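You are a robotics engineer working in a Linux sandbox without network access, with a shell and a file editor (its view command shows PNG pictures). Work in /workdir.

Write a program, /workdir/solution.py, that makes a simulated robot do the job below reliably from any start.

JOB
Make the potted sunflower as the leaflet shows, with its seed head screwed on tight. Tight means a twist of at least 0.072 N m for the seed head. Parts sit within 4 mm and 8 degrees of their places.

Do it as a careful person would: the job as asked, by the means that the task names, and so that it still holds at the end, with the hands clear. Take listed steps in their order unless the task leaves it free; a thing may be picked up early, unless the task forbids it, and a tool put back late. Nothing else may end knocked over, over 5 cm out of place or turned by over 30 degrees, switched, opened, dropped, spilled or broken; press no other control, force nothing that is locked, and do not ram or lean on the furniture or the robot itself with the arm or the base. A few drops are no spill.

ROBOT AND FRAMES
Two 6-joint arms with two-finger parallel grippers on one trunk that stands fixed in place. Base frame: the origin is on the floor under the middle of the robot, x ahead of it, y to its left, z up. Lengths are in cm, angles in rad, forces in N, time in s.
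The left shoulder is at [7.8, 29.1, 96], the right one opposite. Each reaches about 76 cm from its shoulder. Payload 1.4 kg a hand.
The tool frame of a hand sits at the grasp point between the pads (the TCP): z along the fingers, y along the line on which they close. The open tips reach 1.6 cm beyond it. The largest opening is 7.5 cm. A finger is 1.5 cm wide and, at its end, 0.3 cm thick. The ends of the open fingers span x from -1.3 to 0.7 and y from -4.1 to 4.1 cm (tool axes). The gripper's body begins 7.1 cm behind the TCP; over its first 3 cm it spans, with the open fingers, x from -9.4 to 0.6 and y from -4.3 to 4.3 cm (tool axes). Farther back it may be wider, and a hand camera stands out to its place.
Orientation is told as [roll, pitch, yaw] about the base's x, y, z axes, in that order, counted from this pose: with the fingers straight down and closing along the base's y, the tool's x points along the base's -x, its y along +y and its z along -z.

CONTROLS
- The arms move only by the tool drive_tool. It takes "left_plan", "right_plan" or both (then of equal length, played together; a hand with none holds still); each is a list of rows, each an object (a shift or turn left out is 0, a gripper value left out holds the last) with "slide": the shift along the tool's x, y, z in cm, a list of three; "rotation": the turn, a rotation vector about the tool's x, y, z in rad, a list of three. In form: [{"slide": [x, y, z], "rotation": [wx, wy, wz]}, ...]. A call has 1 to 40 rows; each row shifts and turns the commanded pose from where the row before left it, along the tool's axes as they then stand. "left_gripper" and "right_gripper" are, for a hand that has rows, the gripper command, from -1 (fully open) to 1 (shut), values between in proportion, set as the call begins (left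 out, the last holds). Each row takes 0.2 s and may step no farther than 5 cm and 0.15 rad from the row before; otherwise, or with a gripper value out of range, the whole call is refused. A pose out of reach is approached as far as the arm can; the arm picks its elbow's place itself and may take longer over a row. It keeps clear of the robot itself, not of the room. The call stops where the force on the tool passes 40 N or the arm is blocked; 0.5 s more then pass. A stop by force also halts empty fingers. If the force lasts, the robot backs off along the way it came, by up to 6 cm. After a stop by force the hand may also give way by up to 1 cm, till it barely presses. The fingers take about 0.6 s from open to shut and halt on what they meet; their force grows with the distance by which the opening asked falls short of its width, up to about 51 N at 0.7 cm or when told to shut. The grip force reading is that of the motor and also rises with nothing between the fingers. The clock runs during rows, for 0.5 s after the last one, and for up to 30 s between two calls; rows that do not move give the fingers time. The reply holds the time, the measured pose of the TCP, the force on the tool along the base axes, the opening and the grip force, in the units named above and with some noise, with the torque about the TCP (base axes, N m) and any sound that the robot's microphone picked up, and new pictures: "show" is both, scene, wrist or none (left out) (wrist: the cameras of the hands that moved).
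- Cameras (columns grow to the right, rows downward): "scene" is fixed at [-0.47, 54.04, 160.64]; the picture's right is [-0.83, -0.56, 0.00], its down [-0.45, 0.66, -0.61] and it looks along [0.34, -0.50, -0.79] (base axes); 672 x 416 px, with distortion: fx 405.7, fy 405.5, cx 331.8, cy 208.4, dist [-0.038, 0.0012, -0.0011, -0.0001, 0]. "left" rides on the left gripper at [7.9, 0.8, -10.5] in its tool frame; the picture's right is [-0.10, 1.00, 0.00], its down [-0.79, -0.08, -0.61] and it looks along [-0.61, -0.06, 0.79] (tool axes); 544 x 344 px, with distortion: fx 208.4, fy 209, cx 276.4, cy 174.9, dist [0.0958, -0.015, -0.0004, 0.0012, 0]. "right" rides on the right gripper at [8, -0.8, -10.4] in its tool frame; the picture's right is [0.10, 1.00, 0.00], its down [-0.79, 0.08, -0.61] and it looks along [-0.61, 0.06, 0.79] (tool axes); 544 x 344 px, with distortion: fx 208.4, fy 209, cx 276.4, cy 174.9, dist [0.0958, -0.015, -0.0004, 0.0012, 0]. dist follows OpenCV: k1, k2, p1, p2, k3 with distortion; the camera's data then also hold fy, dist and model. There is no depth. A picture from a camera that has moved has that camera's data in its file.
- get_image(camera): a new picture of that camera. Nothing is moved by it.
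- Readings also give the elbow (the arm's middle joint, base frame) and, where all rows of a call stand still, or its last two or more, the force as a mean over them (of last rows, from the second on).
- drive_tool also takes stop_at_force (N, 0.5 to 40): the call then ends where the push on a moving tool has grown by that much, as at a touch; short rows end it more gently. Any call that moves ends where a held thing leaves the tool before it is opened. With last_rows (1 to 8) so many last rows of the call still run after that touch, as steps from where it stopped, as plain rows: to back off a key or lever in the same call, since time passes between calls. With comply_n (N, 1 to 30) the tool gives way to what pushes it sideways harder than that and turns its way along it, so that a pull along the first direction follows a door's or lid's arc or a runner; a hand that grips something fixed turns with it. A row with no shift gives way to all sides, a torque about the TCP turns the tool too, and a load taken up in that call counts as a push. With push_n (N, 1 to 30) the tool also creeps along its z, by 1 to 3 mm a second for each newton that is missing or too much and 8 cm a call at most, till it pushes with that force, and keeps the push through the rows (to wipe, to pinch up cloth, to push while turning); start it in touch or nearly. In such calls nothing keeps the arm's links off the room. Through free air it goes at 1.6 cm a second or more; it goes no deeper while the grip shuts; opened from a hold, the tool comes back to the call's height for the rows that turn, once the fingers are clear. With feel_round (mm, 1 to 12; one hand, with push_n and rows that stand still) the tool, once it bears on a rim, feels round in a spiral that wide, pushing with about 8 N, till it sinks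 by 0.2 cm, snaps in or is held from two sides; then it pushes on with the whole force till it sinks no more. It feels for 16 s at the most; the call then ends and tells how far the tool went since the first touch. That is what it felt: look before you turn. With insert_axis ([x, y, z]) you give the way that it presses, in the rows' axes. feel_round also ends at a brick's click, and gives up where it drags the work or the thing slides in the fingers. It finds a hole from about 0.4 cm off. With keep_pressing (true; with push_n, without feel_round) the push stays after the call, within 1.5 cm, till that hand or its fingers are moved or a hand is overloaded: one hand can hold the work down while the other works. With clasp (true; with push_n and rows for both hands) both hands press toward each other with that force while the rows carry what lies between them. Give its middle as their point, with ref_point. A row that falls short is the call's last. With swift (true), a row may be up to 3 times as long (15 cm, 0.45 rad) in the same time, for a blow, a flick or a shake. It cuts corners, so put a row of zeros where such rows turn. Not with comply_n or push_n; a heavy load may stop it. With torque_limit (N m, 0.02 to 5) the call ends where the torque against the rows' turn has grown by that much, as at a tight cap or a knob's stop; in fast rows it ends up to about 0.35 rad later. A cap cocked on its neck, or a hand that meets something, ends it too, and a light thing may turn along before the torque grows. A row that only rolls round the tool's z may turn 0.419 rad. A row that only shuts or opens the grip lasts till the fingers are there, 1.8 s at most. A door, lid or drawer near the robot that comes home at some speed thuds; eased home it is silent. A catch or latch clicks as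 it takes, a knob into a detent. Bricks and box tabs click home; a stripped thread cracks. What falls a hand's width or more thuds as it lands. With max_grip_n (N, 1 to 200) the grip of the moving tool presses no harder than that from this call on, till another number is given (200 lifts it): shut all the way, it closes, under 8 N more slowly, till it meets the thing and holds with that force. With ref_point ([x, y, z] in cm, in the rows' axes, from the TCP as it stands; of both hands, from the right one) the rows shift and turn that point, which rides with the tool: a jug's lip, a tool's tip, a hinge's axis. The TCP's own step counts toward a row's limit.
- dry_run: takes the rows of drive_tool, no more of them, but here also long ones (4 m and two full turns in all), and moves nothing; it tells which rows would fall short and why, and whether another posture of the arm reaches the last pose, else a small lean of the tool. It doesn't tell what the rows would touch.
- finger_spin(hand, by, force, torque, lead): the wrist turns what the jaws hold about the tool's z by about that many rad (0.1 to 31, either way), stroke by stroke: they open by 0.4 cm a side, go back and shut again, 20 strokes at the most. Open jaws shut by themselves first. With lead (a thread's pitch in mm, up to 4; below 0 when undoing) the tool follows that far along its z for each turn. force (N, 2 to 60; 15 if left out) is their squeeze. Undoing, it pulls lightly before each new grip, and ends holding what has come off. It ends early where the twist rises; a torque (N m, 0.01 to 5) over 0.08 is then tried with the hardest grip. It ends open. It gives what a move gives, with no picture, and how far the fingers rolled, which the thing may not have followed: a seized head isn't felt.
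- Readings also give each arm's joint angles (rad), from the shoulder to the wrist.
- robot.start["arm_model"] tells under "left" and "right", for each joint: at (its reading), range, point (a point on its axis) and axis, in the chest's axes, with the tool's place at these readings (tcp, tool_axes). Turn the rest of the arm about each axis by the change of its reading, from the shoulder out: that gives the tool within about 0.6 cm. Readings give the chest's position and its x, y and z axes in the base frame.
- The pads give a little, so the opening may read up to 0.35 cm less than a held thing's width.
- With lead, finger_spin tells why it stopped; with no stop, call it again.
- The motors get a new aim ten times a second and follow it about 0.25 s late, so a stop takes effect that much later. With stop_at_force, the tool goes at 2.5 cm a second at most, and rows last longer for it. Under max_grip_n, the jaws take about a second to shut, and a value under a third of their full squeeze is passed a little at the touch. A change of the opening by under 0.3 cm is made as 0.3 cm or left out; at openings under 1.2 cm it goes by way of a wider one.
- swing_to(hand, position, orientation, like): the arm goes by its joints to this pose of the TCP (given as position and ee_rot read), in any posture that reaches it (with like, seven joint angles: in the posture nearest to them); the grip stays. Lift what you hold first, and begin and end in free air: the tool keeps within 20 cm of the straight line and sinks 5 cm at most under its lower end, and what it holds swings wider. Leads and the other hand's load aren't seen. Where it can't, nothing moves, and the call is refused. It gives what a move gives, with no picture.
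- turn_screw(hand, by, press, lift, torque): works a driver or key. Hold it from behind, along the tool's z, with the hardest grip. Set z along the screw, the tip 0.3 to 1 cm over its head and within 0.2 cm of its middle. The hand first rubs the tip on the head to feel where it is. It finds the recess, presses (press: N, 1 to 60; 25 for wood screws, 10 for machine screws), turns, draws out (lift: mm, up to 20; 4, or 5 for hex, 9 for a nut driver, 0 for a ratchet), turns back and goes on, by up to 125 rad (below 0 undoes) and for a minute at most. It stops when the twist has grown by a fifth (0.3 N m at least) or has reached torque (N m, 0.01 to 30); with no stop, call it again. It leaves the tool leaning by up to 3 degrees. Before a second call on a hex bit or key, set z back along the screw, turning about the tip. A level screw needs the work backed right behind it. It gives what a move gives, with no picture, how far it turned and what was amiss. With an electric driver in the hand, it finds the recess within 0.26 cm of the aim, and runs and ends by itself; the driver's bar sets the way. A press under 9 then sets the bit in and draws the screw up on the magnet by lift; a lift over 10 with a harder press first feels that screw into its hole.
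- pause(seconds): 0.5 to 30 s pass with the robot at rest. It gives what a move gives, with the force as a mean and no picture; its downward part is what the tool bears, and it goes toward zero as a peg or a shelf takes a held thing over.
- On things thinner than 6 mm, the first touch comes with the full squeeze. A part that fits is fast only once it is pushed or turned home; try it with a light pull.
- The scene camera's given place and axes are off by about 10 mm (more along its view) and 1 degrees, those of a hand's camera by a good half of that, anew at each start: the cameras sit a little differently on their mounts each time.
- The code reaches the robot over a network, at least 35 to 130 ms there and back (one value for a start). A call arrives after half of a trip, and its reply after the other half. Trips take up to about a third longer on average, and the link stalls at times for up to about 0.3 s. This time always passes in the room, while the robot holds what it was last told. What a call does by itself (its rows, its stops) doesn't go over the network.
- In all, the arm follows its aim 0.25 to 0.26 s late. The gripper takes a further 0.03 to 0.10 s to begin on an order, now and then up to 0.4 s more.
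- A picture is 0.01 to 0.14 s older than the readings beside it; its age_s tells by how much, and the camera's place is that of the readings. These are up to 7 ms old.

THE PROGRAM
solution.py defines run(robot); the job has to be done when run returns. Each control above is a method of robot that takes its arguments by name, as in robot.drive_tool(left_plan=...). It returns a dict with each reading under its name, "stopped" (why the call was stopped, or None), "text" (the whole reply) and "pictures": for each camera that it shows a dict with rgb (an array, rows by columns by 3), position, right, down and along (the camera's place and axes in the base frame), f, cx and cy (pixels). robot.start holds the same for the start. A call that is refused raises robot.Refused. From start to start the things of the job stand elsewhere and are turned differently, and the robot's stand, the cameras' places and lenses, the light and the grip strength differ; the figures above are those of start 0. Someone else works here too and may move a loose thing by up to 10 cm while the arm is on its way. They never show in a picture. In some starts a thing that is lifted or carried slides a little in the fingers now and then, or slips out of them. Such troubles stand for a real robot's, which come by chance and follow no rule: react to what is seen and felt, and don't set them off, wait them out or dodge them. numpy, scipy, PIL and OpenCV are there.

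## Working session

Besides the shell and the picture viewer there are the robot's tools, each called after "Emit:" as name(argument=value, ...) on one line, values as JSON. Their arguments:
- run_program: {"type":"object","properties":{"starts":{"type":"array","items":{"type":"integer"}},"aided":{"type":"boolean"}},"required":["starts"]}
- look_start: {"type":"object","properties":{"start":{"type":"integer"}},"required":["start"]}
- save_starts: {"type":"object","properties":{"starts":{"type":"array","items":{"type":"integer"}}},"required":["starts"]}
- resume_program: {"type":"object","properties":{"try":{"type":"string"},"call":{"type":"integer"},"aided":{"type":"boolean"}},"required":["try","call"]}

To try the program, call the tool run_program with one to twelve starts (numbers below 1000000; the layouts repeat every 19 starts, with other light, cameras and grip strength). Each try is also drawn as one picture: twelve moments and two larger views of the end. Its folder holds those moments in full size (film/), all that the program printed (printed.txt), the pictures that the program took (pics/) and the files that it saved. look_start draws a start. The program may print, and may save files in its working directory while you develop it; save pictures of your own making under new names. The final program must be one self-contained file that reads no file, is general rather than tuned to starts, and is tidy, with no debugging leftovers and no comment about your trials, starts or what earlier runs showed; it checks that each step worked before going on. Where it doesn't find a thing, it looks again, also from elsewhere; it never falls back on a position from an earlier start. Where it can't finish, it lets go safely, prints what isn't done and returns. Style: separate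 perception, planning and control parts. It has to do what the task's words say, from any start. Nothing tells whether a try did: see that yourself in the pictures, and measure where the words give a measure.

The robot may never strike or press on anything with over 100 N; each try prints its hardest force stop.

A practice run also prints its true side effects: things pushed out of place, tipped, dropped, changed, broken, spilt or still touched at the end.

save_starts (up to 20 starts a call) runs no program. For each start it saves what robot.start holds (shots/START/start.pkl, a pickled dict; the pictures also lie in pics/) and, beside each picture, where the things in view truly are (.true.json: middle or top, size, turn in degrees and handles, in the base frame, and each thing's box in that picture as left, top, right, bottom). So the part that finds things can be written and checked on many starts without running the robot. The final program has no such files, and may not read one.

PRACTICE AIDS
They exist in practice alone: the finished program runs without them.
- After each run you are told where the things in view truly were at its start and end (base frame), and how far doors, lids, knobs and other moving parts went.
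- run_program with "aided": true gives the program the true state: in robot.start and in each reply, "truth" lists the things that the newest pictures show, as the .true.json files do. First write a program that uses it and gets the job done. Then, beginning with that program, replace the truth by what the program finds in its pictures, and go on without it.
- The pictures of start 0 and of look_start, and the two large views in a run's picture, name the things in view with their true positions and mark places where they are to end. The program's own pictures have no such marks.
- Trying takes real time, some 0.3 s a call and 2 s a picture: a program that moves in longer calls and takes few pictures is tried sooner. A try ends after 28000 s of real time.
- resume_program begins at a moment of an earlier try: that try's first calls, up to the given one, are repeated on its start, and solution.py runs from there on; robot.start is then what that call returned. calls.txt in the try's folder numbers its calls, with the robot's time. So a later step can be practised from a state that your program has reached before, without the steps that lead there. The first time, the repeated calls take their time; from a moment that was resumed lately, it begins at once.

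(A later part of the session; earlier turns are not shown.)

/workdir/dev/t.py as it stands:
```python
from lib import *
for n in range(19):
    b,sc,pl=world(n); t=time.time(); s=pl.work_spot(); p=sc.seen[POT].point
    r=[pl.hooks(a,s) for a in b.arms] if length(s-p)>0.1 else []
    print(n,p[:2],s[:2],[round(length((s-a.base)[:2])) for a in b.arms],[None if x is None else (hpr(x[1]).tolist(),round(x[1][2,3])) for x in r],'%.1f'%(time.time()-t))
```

```bash
cd /workdir/dev; wc -l p*.py lib.py t.py; cat p0_head.py p2_shapes.py
```

```text
  164 p0_head.py
   37 p2_shapes.py
  177 p3_vision.py
  208 p4_scene.py
  225 p5_control.py
  211 p6_plan.py
   56 lib.py
    5 t.py
 1083 total
"""Builds the potted sunflower: stem, leaf pair, calyx, large ring, small ring, seed head.

Lengths are in cm and angles in rad, in the robot's base frame.  The file has five parts:
geometry, control (moving the arms), perception (pictures to poses), planning (poses that
are in reach and clear of things) and the job itself.
"""
from dataclasses import dataclass
from itertools import product

import cv2
import numpy as np
from scipy.linalg import block_diag
from scipy.spatial.transform import Rotation


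class Trouble(Exception):
    """A step of the job could not be done."""


# =============================================================================== geometry

UP = np.array([0.0, 0.0, 1.0])
FINGERS_DOWN = np.diag([-1.0, 1.0, -1.0])


def length(v):
    return np.linalg.norm(v, axis=-1)


def unit(v):
    v = np.asarray(v, float)
    return v / np.maximum(length(v), 1e-12)[..., None]


def wrap(angle, period=2 * np.pi):
    return (angle + period / 2) % period - period / 2


def level(heading):
    """The horizontal unit vector(s) with this heading."""
    return np.stack([np.cos(heading), np.sin(heading), np.zeros_like(heading)], axis=-1)


def heading_of(v):
    return np.arctan2(v[..., 1], v[..., 0])


def angle_between(a, b):
    return np.arctan2(length(np.cross(a, b)), np.sum(np.multiply(a, b), axis=-1))


def turn(vector):
    return Rotation.from_rotvec(vector).as_matrix()


def turn_vector(matrix):
    return Rotation.from_matrix(matrix).as_rotvec()


def turn_onto(a, b):
    """The smallest rotation that takes direction a to direction b."""
    return turn(unit(np.cross(a, b)) * angle_between(a, b))


def frame(rotation=np.eye(3), origin=(0.0, 0.0, 0.0)):
    """A 4 x 4 pose from its axes and origin."""
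    pose = np.eye(4)
    pose[:3, :3], pose[:3, 3] = rotation, origin
    return pose


def inverse(pose):
    return np.linalg.inv(pose)


def apply(pose, points):
    return np.asarray(points) @ np.swapaxes(pose[..., :3, :3], -1, -2) + (
        pose[..., None, :3, 3] if pose.ndim > 2 else pose[:3, 3])


def shifted(pose, shift):
    return frame(origin=shift) @ pose


def turned_about(pose, point, rotation):
    return frame(rotation, point - rotation @ point) @ pose


def upright(point, yaw=0.0):
    return frame(turn(UP * yaw), point)


def hand_frame(point, heading, pitch, roll=0.0):
    """A tool pose whose fingers are lifted from straight down by pitch, toward heading."""
    return frame(turn(UP * heading) @ turn([0, -pitch, 0]) @ FINGERS_DOWN @ turn(UP * roll), point)


def between(a, b, step=1.0, angle_step=0.06):
    """Poses along the straight way from a to b, without a and with b."""
    swing = turn_vector(b[:3, :3] @ a[:3, :3].T)
    shift = b[:3, 3] - a[:3, 3]
    count = max(1, int(np.ceil(max(length(shift) / step, length(swing) / angle_step))))
    return np.array([frame(turn(swing * s) @ a[:3, :3], a[:3, 3] + shift * s)
                     for s in np.arange(1, count + 1) / count])


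class Chain:
    """The six turning joints of one arm, as the robot's arm model gives them."""

    JOINTS = [0, 1, 3, 4, 5, 6]

    def __init__(self, start, name):
        model = start["arm_model"][name]
        chest = frame(np.transpose(start["chest axes"]), start["chest position"])
        self.rest = np.array(model["at"])[self.JOINTS]
        self.low, self.high = np.array(model["range"])[self.JOINTS].T
        self.points = apply(chest, np.array(model["point"])[self.JOINTS])
        self.axes = unit(np.array(model["axis"])[self.JOINTS] @ chest[:3, :3].T)
        self.cross = np.cross(np.eye(3), self.axes[:, None, :])
        tool = chest @ frame(np.transpose(model["tool_axes"]), model["tcp"])
        self.tool = frame(turn(turn_vector(tool[:3, :3])), tool[:3, 3])

    def links(self, q):
        """Tool poses and the joints' points and axes for joint angles of shape (..., 6)."""
        q = np.asarray(q, float)
        pose = np.broadcast_to(np.eye(4), q.shape[:-1] + (4, 4))
        points, axes = [], []
        for j, (point, axis, cross) in enumerate(zip(self.points, self.axes, self.cross)):
            points.append(pose[..., :3, :3] @ point + pose[..., :3, 3])
            axes.append(pose[..., :3, :3] @ axis)
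            angle = (q[..., j] - self.rest[j])[..., None, None]
            rotation = np.eye(3) + np.sin(angle) * cross + (1 - np.cos(angle)) * (cross @ cross)
            joint = np.zeros(pose.shape)
            joint[..., :3, :3], joint[..., :3, 3], joint[..., 3, 3] = rotation, point - rotation @ point, 1
            pose = pose @ joint
        return pose @ self.tool, np.stack(points, -2), np.stack(axes, -2)

    def forward(self, q):
        return self.links(q)[0]

    def linearised(self, q, goal):
        """The tool's miss of goal (shift, turn) and its Jacobian."""
        pose, points, axes = self.links(q)
        tip = pose[..., :3, 3]
        swing = turn_vector(goal[..., :3, :3] @ np.swapaxes(pose[..., :3, :3], -1, -2))
        jacobian = np.concatenate([np.cross(axes, tip[..., None, :] - points), axes], -1)
        return np.concatenate([goal[..., :3, 3] - tip, swing], -1), np.swapaxes(jacobian, -1, -2)

    def solve(self, goal, seed, low, high):
        """Joint angles within low and high for poses of shape (..., 4, 4), and which arrive."""
        scale = np.array([1, 1, 1, 20, 20, 20.0])
        q = np.broadcast_to(seed, goal.shape[:-2] + (6,))
        for _ in range(40):
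            miss, jacobian = self.linearised(q, goal)
            miss, jacobian = miss * scale, jacobian * scale[:, None]
            if np.all(length(miss) < 0.002):
                break
            back = np.swapaxes(jacobian, -1, -2)
            step = np.linalg.solve(back @ jacobian + 0.3 * np.eye(6), back @ miss[..., None])[..., 0]
            step /= np.maximum(1, np.abs(step).max(-1, keepdims=True) / 0.3)
            q = np.clip(q + step, low, high)
        return q, length(miss) < 0.05


# ================================================================================= shapes
# A shape is a list of convex pieces, each given by its corner points.


def box(xs, ys, zs):
    return np.array([[x, y, z] for x in xs for y in ys for z in zs], float)


def lathed(*profile, sides=36):
    """A round piece about z from (radius, height) pairs."""
    circle = level(np.linspace(0, 2 * np.pi, sides, endpoint=False))
    return np.vstack([radius * circle + height * UP for radius, height in profile])


def petals(count, strand, *stations):
    """A ring of petals bent from a round strand; stations are (radius, half width, height)."""
    ball = strand * lathed((0.0, -1), (0.7, -0.7), (1, 0), (0.7, 0.7), (0.0, 1), sides=8)
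    ribs = [np.vstack([ball + [radius, side * width, height] for side in (-1, 1)])
            for radius, width, height in stations]
    middle = len(ribs) // 2
    halves = [np.vstack(ribs[:middle + 1]), np.vstack(ribs[middle:])]
    return [half @ turn(UP * 2 * np.pi * k / count) for k in range(count) for half in halves]


def fingers(opening):
    """Both fingers in the tool frame, from cross-sections (z, back x, front x, inner y, outer y)."""
    sections = ((1.6, 0.6, -0.69, 0.0, 0.27), (-0.8, 0.7, -2.8, 0.07, 0.59),
                (-3.6, 0.7, -5.0, 0.17, 1.66), (-5.6, 0.7, -9.0, 0.23, 2.6))
    ribs = [np.array([[back, inner, z], [back, outer, z], [front, inner, z], [front, inner + 0.25, z]])
            for z, back, front, inner, outer in sections]
    return [(np.vstack(pair) + [0, opening / 2, 0]) * [1, side, 1]
            for side in (1, -1) for pair in zip(ribs, ribs[1:])]


PALM = box((0.9, -9.4), (-7.0, 7.0), (-5.0, -7.0))
HAND_BODY = [box((0.6, -9.4), (-4.3, 4.3), (-6.0, -10.0)), box((-1.0, -8.0), (-3.5, 3.5), (-10.0, -25.0)),
             box((6.5, 9.5), (-2.0, 2.0), (-10.0, -13.0))]
```

```bash
cd /workdir/dev; cat p3_vision.py
```

```text
# ============================================================================= perception

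# hue (degrees), saturation and brightness ranges after white balance
COLOURS = {
    "terracotta": ((4, 23), (0.27, 0.8), (0.14, 2)),
    "brown": ((0, 27), (0.2, 0.5), (0.04, 0.58)),
    "orange": ((18, 31.5), (0.63, 2), (0.15, 2)),
    "wood": ((28.5, 41), (0.3, 0.6), (0.2, 2)),
    "yellow": ((36, 52), (0.6, 2), (0.15, 2)),
    "green": ((105, 170), (0.3, 2), (0.08, 2)),
    "dark": ((-90, 400), (-1, 0.22), (-1, 0.52)),
}


def camera_frame(picture):
    axes = np.transpose([picture["right"], picture["down"], picture["along"]])
    return frame(turn(turn_vector(axes)), picture["position"])


class View:
    """A hand camera's picture with its lens and the joint readings it was taken at."""

    def __init__(self, picture, arm):
        self.arm, self.q, self.opening = arm, arm.q.copy(), arm.opening
        self.focal = np.array([picture["f"], picture.get("fy", picture["f"])])
        self.centre = np.array([picture["cx"], picture["cy"]])
        self.distortion = np.array(picture.get("dist", np.zeros(5)), float)
        rgb = np.asarray(picture["rgb"], np.float32) / 255
        top = rgb.max(-1)
        grey = rgb[(top - rgb.min(-1) < 0.2 * top) & (top > 0.1) & (top < 0.95)].mean(0)
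        self.rgb = cv2.GaussianBlur(rgb * (grey[1] / grey), (0, 0), 0.6)
        self.hidden = np.zeros(top.shape, np.uint8)
        self.shares = {}

    @property
    def camera(self):
        return self.arm.camera_at(self.q)

    def share(self, colour):
        """How well each pixel has this colour, from 0 to 1."""
        if colour not in self.shares:
            hsv = cv2.cvtColor(cv2.GaussianBlur(self.rgb, (0, 0), 0.6), cv2.COLOR_RGB2HSV)
            hsv[..., 0] = (hsv[..., 0] + 30) % 360 - 30
            low, high = np.float32(COLOURS[colour]).T
            inside = np.minimum(hsv - low, high - hsv) / np.float32([3, 0.08, 0.06])
            self.shares[colour] = np.clip(inside.min(-1) + 0.5, 0, 1)
        return self.shares[colour]

    def pixels(self, points):
        """Where points in the camera's frame show."""
        flat = points[..., :2] / np.maximum(points[..., 2:], 0.2)
        k1, k2, p1, p2, k3 = self.distortion
        x, y = np.moveaxis(np.clip(flat, -2, 2), -1, 0)
        rr = np.minimum(x * x + y * y, 3.0)
        skew = np.stack([2 * p1 * x * y + p2 * (rr + 2 * x * x), p1 * (rr + 2 * y * y) + 2 * p2 * x * y], -1)
        return (flat * (1 + rr * (k1 + rr * (k2 + rr * k3)))[..., None] + skew) * self.focal + self.centre

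    def pixels_of(self, points):
        """Where points in the base frame show."""
        return self.pixels(apply(inverse(self.camera), points))

    def prominence(self, point):
        """How large a thing at this point would show; 0 where it is hidden or out of the picture."""
        local = apply(inverse(self.camera), point + 2 * np.vstack([np.eye(3), -np.eye(3)]))
        shows = (self.sample(self.hidden, self.pixels(local), 255) < 128) & (local[:, 2] > 1)
        return np.mean(shows / length(local))

    @staticmethod
    def sample(image, pixels, outside=0.0):
        spots = np.float32(pixels).reshape(len(pixels), -1, 2)
        values = cv2.remap(image, spots, None, cv2.INTER_LINEAR, borderValue=(outside,) * 3)
        return values.reshape(pixels.shape[:-1] + image.shape[2:])

    def rims(self, placement, pieces, spacing=2.5):
        """For each convex piece: points round its outline, their pixels and outward normals."""
        for piece in pieces:
            local = apply(placement, piece)
            if local[:, 2].min() < 0.5:
                continue
            flat = local[:, :2] / local[:, 2:] * self.focal
            order = cv2.convexHull(np.float32(flat), returnPoints=False)[:, 0]
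            order = np.r_[order, order[0]]
            sides = np.diff(flat[order], axis=0)
            along = np.r_[0, np.cumsum(length(sides))]
            at = np.linspace(0, along[-1], int(np.clip(along[-1] / spacing, 8, 250)) + 1)
            at = (at[1:] + at[:-1]) / 2
            points = np.transpose([np.interp(at, along, axis) for axis in piece[order].T])
            normals = unit(sides[np.searchsorted(along, at) - 1]) @ [[0, -1], [1, 0]]
            yield points, self.pixels(apply(placement, points)), normals

    def cover(self, placement, pieces):
        """The pixels that convex pieces cover."""
        mask = np.zeros_like(self.hidden)
        for _, pixels, _ in self.rims(placement, pieces):
            cv2.fillPoly(mask, [np.int32(np.clip(pixels, -9999, 9999) * 8)], 255, shift=3)
        return mask

    def hide(self, placement, pieces):
        self.hidden = self.hidden | cv2.dilate(self.cover(placement, pieces), np.ones((5, 5), np.uint8))

    def outline(self, placement, pieces):
        """Points, pixels and normals along what can be seen of the pieces' joint outline."""
        rims = list(self.rims(placement, pieces))
        if not rims:
            return np.zeros((0, 3)), np.zeros((0, 2)), np.zeros((0, 2))
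        points, pixels, normals = map(np.vstack, zip(*rims))
        covered = self.sample(self.cover(placement, pieces), pixels + 2.5 * normals, 255)
        free = (covered < 64) & (self.sample(self.hidden, pixels, 255) < 64)
        return points[free], pixels[free], normals[free]

    def edges(self, pixels, normals, reach, colour, kind):
        """How far along each normal the best edge of this kind lies, and how clear it is."""
        steps = np.arange(-reach - 2.5, reach + 2.6, 0.5)
        spots = pixels[:, None] + steps[:, None] * normals[:, None]
        rgb, share = self.sample(self.rgb, spots), self.sample(self.share(colour), spots)
        blocked = self.sample(self.hidden, spots, 255) > 128
        change, within, beyond = rgb[:, 3:-7] - rgb[:, 7:-3], share[:, :-10], share[:, 10:]
        strength, match = {
            "outline": (length(change), within * (1 - beyond)),
            "lighter": (np.maximum(change.sum(-1), 0) / 1.7, within),
            "darker": (np.maximum(-change.sum(-1), 0) / 1.7, np.maximum(within, beyond)),
            "any": (length(change), 1 - within),
        }[kind]
        steps, match = steps[5:-5], match * ~(blocked[:, :-10] | blocked[:, 10:])
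        before, middle, after = strength[:, :-2], strength[:, 1:-1], strength[:, 2:]
        score = np.minimum(middle, 0.15) * match[:, 1:-1] * ((middle >= before) & (middle > after))
        best = np.arange(len(pixels)), np.argmax(score / (1 + (steps[1:-1] / reach) ** 2), axis=1)
        bend = np.maximum(2 * middle[best] - before[best] - after[best], 1e-6)
        offsets = steps[1:-1][best[1]] + np.clip(0.25 * (after[best] - before[best]) / bend, -0.3, 0.3)
        return offsets, np.clip(score[best] / 0.04 - 0.3, 0, 1)


@dataclass
class Contour:
    """An edge to look for: the joint outline of convex pieces."""
    pieces: list
    colour: str
    kind: str = "outline"
    worth: float = 12.0  # as how many independent half-pixel readings it counts


def least_misfit(misfit, weights, x, prior, scale, rounds=3):
    """Robust Gauss-Newton steps from x, with a zero-mean prior; gives x and its covariance."""
    for _ in range(rounds):
        errors = misfit(x)
        slopes = np.transpose([(misfit(x + 1e-5 * step) - errors) / 1e-5 for step in np.eye(len(x))])
        weighted = slopes.T * (weights / (1 + (errors / scale) ** 2))
        covariance = np.linalg.inv(weighted @ slopes + prior)
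        x = x - covariance @ (weighted @ errors + prior @ x)
    return x, covariance


def fit_contours(sightings, placements, covariance, reaches):
    """Finds the x that lays contours on the pictures' edges.

    sightings are (view, contour) pairs, and placements(x) gives each contour's pose in its
    camera.  Gives x, its covariance and the share of each visible contour that lies on an edge.
    """
    x, prior = np.zeros(len(covariance)), np.linalg.inv(covariance)
    for reach in reaches:
        matches, weights = [], []
        for (view, contour), placement in zip(sightings, placements(x)):
            points, pixels, normals = view.outline(placement, contour.pieces)
            offsets, clear = (view.edges(pixels, normals, reach, contour.colour, contour.kind)
                              if len(points) else (np.zeros(0), np.zeros(0)))
            matches.append((view, points, normals, np.sum(pixels * normals, -1) + offsets))
            weights.append(clear)

        def misfits(x):
            return [np.sum(view.pixels(apply(placement, points)) * normals, -1) - target
                    for (view, points, normals, target), placement in zip(matches, placements(x))]

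        worth = [4 * clear * contour.worth / max(len(clear), 2 * contour.worth)
                 for clear, (_, contour) in zip(weights, sightings)]
        x, covariance = least_misfit(lambda x: np.concatenate(misfits(x)), np.concatenate(worth), x, prior,
                                     max(0.7, reach / 3), rounds=2)
    return x, covariance, [clear * (np.abs(errors) < 1.3) for clear, errors in zip(weights, misfits(x))]
```

```bash
cd /workdir/dev; cat p4_scene.py
```

```text
TABLE = 75.0
BOARD_THICKNESS = 0.8
POT_HEIGHT, SOIL_HEIGHT = 8.8, 8.4
STEM_FLANGE, STEM_SHOULDER, STEM_LENGTH = 8.35, 14.4, 19.6


@dataclass(eq=False)
class Kind:
    """What a thing looks like, in its own frame: z up from the middle of its underside."""
    name: str
    contours: list
    repeats: int          # how often its look repeats round z; 0 if it is round
    levels: tuple         # heights over the table at which its colour is looked for
    radius: float = 0.0   # of the part that is gripped
    height: float = 0.0   # of the part that is gripped

    @property
    def pieces(self):
        return self.contours[0].pieces


def hub_part(name, colour, radius, height, bore, count, strand, *stations):
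    body = [lathed((radius, 0), (radius, height))] + petals(count, strand, *stations)
    contours = [Contour(body, colour), Contour([lathed((radius, height))], colour, "lighter", 8),
                Contour([lathed((bore, height))], colour, "darker", 4)]
    return Kind(name, contours, count, (1.4,), radius, height)


BOARD = Kind("board", [Contour([box((-13.5, 13.5), (-9.5, 9.5), (0, BOARD_THICKNESS))], "wood", worth=20)],
             2, (BOARD_THICKNESS,))
POT = Kind("pot", [Contour([lathed((4.27, 0), (5.3, 6.7)), lathed((5.62, 6.7), (5.72, POT_HEIGHT))],
                           "terracotta")], 0, (3, 6))
STEM = Kind("stem", [Contour([lathed((0.76, 3), (0.76, STEM_FLANGE)),
                              lathed((0.52, STEM_FLANGE), (0.52, STEM_SHOULDER))], "green"),
                     Contour([lathed((0.27, STEM_SHOULDER), (0.27, STEM_LENGTH))], "green", "any", 4)],
            0, (5, 7, 9, 11, 13), 0.5, STEM_SHOULDER)
POT_HOLE = Kind("hole", [Contour([box((-0.8, 0.8), (-0.8, 0.8), (SOIL_HEIGHT,))], "brown", "darker", 10),
                         POT.contours[0]], 4, ())
LEAVES = hub_part("leaf pair", "green", 1.08, 2.0, 0.59, 2, 0.22, (1.3, 0.3, 0.3), (2.3, 1.25, 0.33),
                  (3.8, 1.45, 0.6), (5.6, 1.0, 1.22), (7.05, 0, 2.0))
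CALYX = hub_part("calyx", "green", 1.21, 1.2, 0.34, 6, 0.25, (1.3, 0.14, 0.25), (1.7, 0.31, 0.3),
                 (2.15, 0.34, 0.36), (2.6, 0.26, 0.47), (2.92, 0, 0.6))
LARGE_RING = hub_part("large petal ring", "yellow", 1.32, 1.5, 0.34, 12, 0.27, (1.5, 0.2, 0.25),
                      (2.8, 0.5, 0.3), (3.9, 0.6, 0.6), (5.0, 0.48, 0.97), (5.98, 0, 1.42))
SMALL_RING = hub_part("small petal ring", "orange", 1.31, 1.5, 0.33, 10, 0.25, (1.5, 0.11, 0.25),
                      (2.2, 0.44, 0.4), (3.05, 0.54, 0.68), (3.84, 0.37, 1.08), (4.33, 0, 1.42))
SEED_HEAD = Kind("seed head", [Contour([lathed((1.87, 0), (2.02, 0.3), (2.02, 0.95), (1.75, 1.5),
                                               (1.0, 1.8), (0.3, 1.9))], "brown")], 0, (1.4,), 2.0, 1.2)


def nudged(pose, x):
    """pose shifted by x[:3] and turned by x[3:] about its own origin, along the base axes."""
    return frame(turn(x[3:6]) @ pose[:3, :3], pose[:3, 3] + x[:3])


def doubt(shift, lift, tilt, yaw):
    """The covariance of a pose from its standard errors."""
    return np.diag(np.square([shift, shift, lift, tilt, tilt, yaw]))


@dataclass
class Sighting:
    """Where a thing was seen, how surely, and what share of its visible outline matched."""
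    pose: np.ndarray
    covariance: np.ndarray
    support: float = 0.0

    @property
    def point(self):
        return self.pose[:3, 3]

    @property
    def tilt(self):
        return angle_between(self.pose[:3, 2], UP)


def measure_together(things, views, slack, reaches=(8, 5, 3, 2)):
    """Fits the poses of things, given as {kind: rough Sighting}, to pictures.

    The first view's camera is taken as it reads; each other one may shift within the covariance slack.
    """
    sightings = [(view, contour) for view in views for kind in things for contour in kind.contours]
    owners = np.array([k for k, kind in enumerate(things) for _ in kind.contours])
    starts = [thing.pose for thing in things.values()] + [view.camera for view in views[1:]]
    first, count = views[0].camera, len(things)

    def placements(x):
        poses = np.array([nudged(pose, part) for pose, part in zip(starts, x.reshape(-1, 6))])
        return (inverse(np.array([first, *poses[count:]]))[:, None] @ poses[owners]).reshape(-1, 4, 4)

    prior = block_diag(*[thing.covariance for thing in things.values()], *[slack] * (len(views) - 1))
    x, covariance, matched = fit_contours(sightings, placements, prior, reaches)
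    found = {}
    for k, kind in enumerate(things):
        outline = np.concatenate(matched[np.argmax(owners == k)::len(owners)])
        part = slice(6 * k, 6 * k + 6)
        found[kind] = Sighting(nudged(starts[k], x[part]), covariance[part, part],
                               outline.sum() / max(len(outline), 25))
    return found


def measure(kind, views, guess, covariance, reaches=(8, 5, 3, 2)):
    """Fits one thing's pose to pictures, starting from a guess with this covariance."""
    return measure_together({kind: Sighting(guess, covariance)}, views, doubt(0.15, 0.1, 0.003, 0.003),
                            reaches)[kind]


def candidates(kind, views, count, cell=0.3):
    """The likeliest upright poses of a thing, from a map of its colour over the table."""
    xs, ys = np.arange(10, 78, cell), np.arange(-62, 62, cell)
    evidence = 0
    for height in kind.levels:
        points = np.stack(np.meshgrid(xs, ys, TABLE + height), -1)[:, :, 0]
        votes, weights = 0, 1e-6
        for view in views:
            local = apply(inverse(view.camera), points)
            pixels = view.pixels(local)
            weight = (view.sample(view.hidden, pixels, 255) < 128) * (local[..., 2] > 3) / length(local) ** 3
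            votes = votes + weight * view.sample(view.share(kind.contours[0].colour), pixels)
            weights = weights + weight
        evidence = evidence + np.float32(votes / weights) / len(kind.levels)
    half = int((max(length(piece[:, :2]).max() for piece in kind.pieces) + 2) / cell)
    yaws = np.arange(0, 2 * np.pi / kind.repeats, 0.11) if kind.repeats else [0.0]
    scores = []
    for yaw in yaws:
        inside = np.zeros((2 * half + 1,) * 2, np.uint8)
        for piece in kind.pieces:
            corners = np.int32(np.round(apply(upright(0.0, yaw), piece)[:, :2] / cell + half))
            cv2.fillConvexPoly(inside, cv2.convexHull(corners), 1)
        gap = cv2.distanceTransform(1 - inside, cv2.DIST_L2, 3) * cell
        border = (gap > 0.3) & (gap < 2)
        scores.append(cv2.filter2D(evidence, -1, np.float32(inside / inside.sum() - border / border.sum())))
    best, score = np.argmax(scores, 0), np.max(scores, 0)
    poses = []
    while len(poses) < count and score.max() > 0.12:
        row, column = np.unravel_index(np.argmax(score), score.shape)
        poses.append(upright([xs[column], ys[row], TABLE], yaws[best[row, column]]))
        cv2.circle(score, (int(column), int(row)), half + 3, 0.0, -1)
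    return poses


def search(kind, views):
    """Looks for a loose thing all over the table; gives its best Sighting, or None."""
    standing = kind in (POT, STEM)
    lift = 0.0 if kind is POT else BOARD_THICKNESS
    covariance = doubt(1, 0.15, 0.01, 0.01) if standing else doubt(1, 0.5, 0.2, 0.1)
    found = []
    for pose in candidates(kind, views, 3):
        near = sorted(views, key=lambda view: -view.prominence(pose[:3, 3] + UP * np.mean(kind.levels)))[:4]
        found.append(measure(kind, near, shifted(pose, UP * lift), covariance))
    found = [sighting for sighting in found if sighting.support > 0.45]
    return max(found, key=lambda sighting: sighting.support, default=None)


def calibrate_fingers(arm, views):
    """Finds where the camera really sits from the outline of the fingers in its pictures."""
    given = inverse(arm.given_mount)
    shifts = np.stack(np.meshgrid(*[np.arange(-2.4, 2.5, 0.2)] * 3), -1).reshape(-1, 3)
    score = 0
    for view in views:
        view.hidden[:] = 0
        view.hide(given, [PALM])
        points, _, normals = view.outline(given, fingers(view.opening))
        pixels, margin = view.pixels(apply(given, points[::3]) + shifts[:, None]), 3 * normals[::3]
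        dark = view.share("dark")
        score = score + np.mean(view.sample(dark, pixels - margin) * (1 - view.sample(dark, pixels + margin)), 1)
    guess = shifted(given, shifts[np.argmax(score)])
    for view in views:
        view.hidden[:] = 0
        view.hide(guess, [PALM])
    sightings = [(view, Contour(fingers(view.opening), "dark")) for view in views]
    x, _, _ = fit_contours(sightings, lambda x: [nudged(guess, x)] * len(views), doubt(0.5, 0.5, 0.008, 0.008),
                           (5, 3, 2, 2))
    arm.grip = nudged(guess, x)
    arm.mount = inverse(arm.grip)
    for view in views:
        view.hidden[:] = 0
        view.hide(arm.grip, fingers(view.opening) + [PALM])


def calibrate_arms(arms, views):
    """Finds the joints' offsets that make all pictures agree on the two boards and the pot.

    Gives the boards' poses, or None if they and the pot were not clearly seen.
    """
    poses = candidates(BOARD, views, 2) + candidates(POT, views, 1)
    if len(poses) < 3:
        return None
    kinds, starts = (BOARD, BOARD, POT), [(arm.offsets, inverse(arm.grip)) for arm in arms]
    joints = [np.array([view.q for view in views if view.arm is arm]) for arm in arms]
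    views = [view for arm in arms for view in views if view.arm is arm]

    def unpack(x):
        for arm, (offsets, mount), part in zip(arms, starts, x[:24].reshape(2, 12)):
            arm.offsets, arm.mount = offsets + part[:6], nudged(mount, part[6:])
        return np.array([nudged(pose, np.r_[dx, dy, 0, 0, 0, yaw])
                         for pose, (dx, dy, yaw) in zip(poses, x[24:].reshape(3, 3))])

    def placements(x):
        things = unpack(x)
        cameras = np.vstack([arm.camera_at(q) for arm, q in zip(arms, joints)])
        return (inverse(cameras)[:, None] @ things).reshape(-1, 4, 4)

    spread = ([0.015, 0.02, 0.03, 0.05, 0.04, 0.04] + [0.15] * 3 + [0.005] * 3) * 2 + [4, 4, 0.15] * 3
    x, _, matched = fit_contours([(view, kind.contours[0]) for view in views for kind in kinds], placements,
                                 np.diag(np.square(spread)), (30, 22, 15, 10, 6, 4, 3, 2))
    things = unpack(x)
    return things[:2] if min(np.concatenate(matched[k::3]).mean() for k in range(3)) > 0.45 else None
```

```bash
cd /workdir/dev; cat p5_control.py
```

```text
# ================================================================================ control

FULL_OPENING = 7.5
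DEAD_BAND = np.array([0.006, 0.018, 0.015, 0.012, 0.009, 0.009])  # friction lag of each joint
SAG = np.array([0.0, 0.03, 0.0, 0.035, 0.03, 0.0]) / 30            # bend for each cm of lever
JOINT_MARGIN = np.array([0.05, 0.05, 0.25, 0.045, 0.05, 0.05])
SHOULDER, WRIST = 1, [3, 4]


class Slipped(Trouble):
    """What a hand held has left its fingers."""


class Arm:
    """One arm: its readings, its calibration and the aim that its motors were last given."""

    def __init__(self, start, name):
        self.name = name
        self.side = 1 if name == "left" else -1
        self.chain = Chain(start, name)
        self.base = self.chain.points[0]
        self.read(start)
        self.aim = self.q.copy()
        self.bias = np.zeros(6)          # aim minus angle, friction aside
        self.way = np.zeros(6)           # the way each joint was last driven
        self.offsets = np.zeros(6)       # true joint angles minus their readings
        self.given_mount = inverse(self.chain.forward(self.q)) @ camera_frame(start["pictures"][name])
        self.mount = self.given_mount    # the camera, from the end of the chain
        self.grip = inverse(self.mount)  # the point between the pads, from the camera
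        self.held_width = None

    def read(self, reply):
        """Takes in a reply; the finely read tool pose sharpens the rounded joint angles."""
        q = np.array(reply[self.name + "_joint angles"])[Chain.JOINTS]
        axes = Rotation.from_euler("xyz", reply[self.name + "_ee_rot"]).as_matrix() @ FINGERS_DOWN
        miss, jacobian = self.chain.linearised(q, frame(axes, reply[self.name + "_position"]))
        weight = np.array([100, 100, 100, 2000, 2000, 2000.0])
        system = np.vstack([jacobian * weight[:, None], 1000 * np.eye(6)])
        self.q = q + np.linalg.lstsq(system, np.r_[miss * weight, np.zeros(6)], rcond=None)[0]
        self.opening = reply[self.name + "_grip_width"]
        self.force = np.array(reply.get(self.name + "_mean force", reply[self.name + "_ft_force"]))
        self.moment = np.array(reply[self.name + "_moment"])

    def unread_turn(self, q):
        """How far the joints stand beyond their readings: offsets, and the bend under the hand's weight."""
        tool, points, axes = self.chain.links(q)
        levers = (tool @ [-4, 0, -9, 1])[..., None, :3] - points
        return self.offsets + SAG * np.sum(np.cross(UP, levers) * axes, -1)

    def camera_at(self, q):
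        return self.chain.forward(q + self.unread_turn(q)) @ self.mount

    def pose_at(self, q):
        return self.camera_at(q) @ self.grip

    @property
    def pose(self):
        return self.pose_at(self.q)

    def heading_to(self, point):
        return heading_of(np.asarray(point) - self.base)

    def solve(self, poses, seed=None):
        """Joint readings that put the fingers at these poses, and which poses are in reach."""
        goal = poses @ inverse(self.mount @ self.grip)
        seed = self.q if seed is None else seed
        shift = self.unread_turn(seed)
        q, arrived = self.chain.solve(goal, seed + shift, self.chain.low + JOINT_MARGIN + shift,
                                      self.chain.high - JOINT_MARGIN + shift)
        return q - self.unread_turn(q - shift), arrived

    def joints_for(self, poses):
        q, arrived = self.solve(poses)
        if not np.all(arrived):
            raise Trouble(f"a pose is out of the {self.name} arm's reach")
        return q

    def aims_for(self, path):
        """Motor aims that lead each joint by its friction lag along a path of joint angles."""
        aims, at, aim = [], self.q.copy(), self.aim.copy()
        for q in path:
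            moves = np.abs(q - at) > np.where(np.sign(q - at) == self.way, 0.001, 0.003)
            reverses = moves & (np.sign(q - at) != self.way)
            self.way = np.where(moves, np.sign(q - at), self.way)
            if not aims and reverses.any():
                aims.append(np.where(reverses, at + 0.7 * self.way * DEAD_BAND + self.bias, aim))
            aim = np.where(moves, q + self.way * DEAD_BAND + self.bias, aim)
            at = np.where(moves, q, at)
            aims.append(aim)
        return aims

    def rows_for(self, aims):
        """drive_tool rows that take the motors' aim through these joint angles."""
        poses = self.chain.forward(np.array([self.aim, *aims]))
        self.aim = np.array(aims[-1])
        return [{"slide": step[:3, 3].tolist(), "rotation": turn_vector(step[:3, :3]).tolist()}
                for step in inverse(poses[:-1]) @ poses[1:]]

    def within_row_limits(self, aims):
        """The same aims, with more put between those that lie too far apart for one row."""
        corners = np.array([self.aim, *aims])
        poses = self.chain.forward(corners)
        steps = inverse(poses[:-1]) @ poses[1:]
        size = np.maximum(length(steps[:, :3, 3]) / 4.6, length(turn_vector(steps[:, :3, :3])) / 0.14)
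        return [a + (b - a) * k / (count + 1) for a, b, count in zip(corners, corners[1:], size.astype(int))
                for k in range(1, count + 2)]

    def learn_lag(self):
        """After a move through free air, what a joint falls short by is added to its next aim."""
        seen = np.clip(self.aim - self.q - self.way * DEAD_BAND, -0.06, 0.06)
        self.bias += np.where(self.way != 0, np.where(np.abs(seen - self.bias) > 0.012, 0.9, 0.4), 0) * (
            seen - self.bias)


class Body:
    """Sends the calls to the robot and keeps both arms up to date."""

    def __init__(self, robot):
        self.robot = robot
        self.left, self.right = Arm(robot.start, "left"), Arm(robot.start, "right")
        self.arms = (self.left, self.right)

    def other(self, arm):
        return self.right if arm is self.left else self.left

    def play(self, aims, rest=1, **options):
        """Plays lists of motor aims together, one row an aim; tells whether all rows were run."""
        aims = {arm: arm.within_row_limits(some) for arm, some in aims.items()}
        count = max(map(len, aims.values())) + rest
        aims = {arm: some + [some[-1]] * (count - len(some)) for arm, some in aims.items()}
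        for first in range(0, count, 40):
            plans = {arm.name + "_plan": arm.rows_for(some[first:first + 40]) for arm, some in aims.items()}
            reply = self.robot.drive_tool(**plans, **options)
            for arm in self.arms:
                arm.read(reply)
            cut_short = bool(reply["stopped"]) or "out of reach" in reply["text"]
            if cut_short:
                for arm in aims:
                    arm.aim, arm.way = arm.q + arm.bias, np.zeros(6)
            for arm in self.arms:
                if arm.held_width is not None and arm.opening < arm.held_width - 0.5:
                    arm.held_width = None
                    raise Slipped(f"a part slipped out of the {arm.name} hand")
            if cut_short:
                return False
        return True

    def drive(self, paths, free=True, **options):
        """Follows paths of joint angles; a move through free air also teaches the joints' lag."""
        done = self.play({arm: arm.aims_for(path) for arm, path in paths.items()}, **options)
        if done and free:
            for arm in paths:
                arm.learn_lag()
        return done

    def travel(self, routes, speed=3.0):
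        """Moves by the joints through waypoints of joint angles, easing in and out."""
        paths = {}
        for arm, route in routes.items():
            corners = np.array([arm.q, *route])
            dense = np.vstack([np.linspace(a, b, 20, endpoint=False) for a, b in zip(corners, corners[1:])]
                              + [corners[-1]])
            steps = inverse(arm.chain.forward(dense[:-1])) @ arm.chain.forward(dense[1:])
            cost = np.maximum(length(steps[:, :3, 3]), 30 * length(turn_vector(steps[:, :3, :3])))
            along = np.r_[0, np.cumsum(cost + 1e-9)]
            count = int(np.ceil(1.5 * along[-1] / speed)) + 1
            share = np.arange(1, count + 1) / count
            share -= 0.6 * np.sin(2 * np.pi * share) / (2 * np.pi)
            paths[arm] = np.transpose([np.interp(share * along[-1], along, joint) for joint in dense.T])
        return self.drive(paths)

    def slide(self, arm, goal, speed=1.0, **options):
        """Moves the fingers in a straight line to goal."""
        return self.drive({arm: arm.joints_for(between(arm.pose, goal, speed))}, **options)

    def trim(self, arm, point, shift, within=0.05, tries=7):
        """Moves a point that the hand carries by a small level shift; gives the shift that is left.

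        Only the two wrist joints move.  They stick and slip, so each try backs them off and
        lets them run up to the mark again.
        """
        carried, goal = apply(inverse(arm.pose), point), point + shift
        lead = np.zeros(6)
        for attempt in range(tries + 1):
            point = apply(arm.pose, carried)
            miss = (goal - point) * [1, 1, 0]
            if length(miss) < within * (1 + 0.15 * attempt) or attempt == tries:
                return miss
            _, pivots, axes = arm.chain.links(arm.q)
            levers = np.cross(axes, point - pivots)
            turns, way = np.zeros(6), np.zeros(6)
            turns[WRIST] = np.linalg.solve(levers[WRIST, :2].T, miss[:2])
            way[WRIST] = -np.sign(levers[WRIST, 2] + 1e-9) if attempt == 0 else ways
            ways, moves = way[WRIST], np.abs(turns) * length(levers) > 0.5 * within
            mark = arm.q + turns
            back = np.where(moves, mark - way * (0.012 + DEAD_BAND) + arm.bias, arm.aim)
            self.play({arm: [back, np.where(moves, mark + way * DEAD_BAND + arm.bias + lead, arm.aim)]})
            lead += 0.4 * moves * (mark - arm.q)
            arm.way = np.where(moves, way, arm.way)

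    def dip_path(self, arm, point, depth, step=0.35):
        """Joint angles that lower a carried point by the shoulder alone, and how far it drifts for each cm."""
        _, pivots, axes = arm.chain.links(arm.q)
        lever = np.cross(axes[SHOULDER], point - pivots[SHOULDER])
        turns = np.linspace(0, -depth / lever[2], int(abs(depth) / step) + 2)[1:]
        return arm.q + np.outer(turns, np.eye(6)[SHOULDER]), -lever / lever[2] * [1, 1, 0]

    def dip(self, arm, point, depth):
        """Lowers the hand along an arc that the other joints' friction keeps exact."""
        return self.drive({arm: self.dip_path(arm, point, depth)[0]}, free=False)

    def set_opening(self, openings, squeeze=200):
        commands = {arm.name + "_gripper": float(np.clip(1 - 2 * opening / FULL_OPENING, -1, 1))
                    for arm, opening in openings.items()}
        for arm in openings:
            arm.held_width = None
        self.play({arm: [arm.aim] for arm in openings}, rest=3, max_grip_n=squeeze, **commands)

    def look(self, arm):
        """A new picture, in which both hands are marked as hiding what lies behind them."""
        view = View(self.robot.get_image(camera=arm.name)["pictures"][arm.name], arm)
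        view.hide(arm.grip, fingers(arm.opening) + [PALM])
        other = self.other(arm)
        view.hide(inverse(view.camera) @ other.pose, fingers(other.opening) + HAND_BODY)
        return view
```

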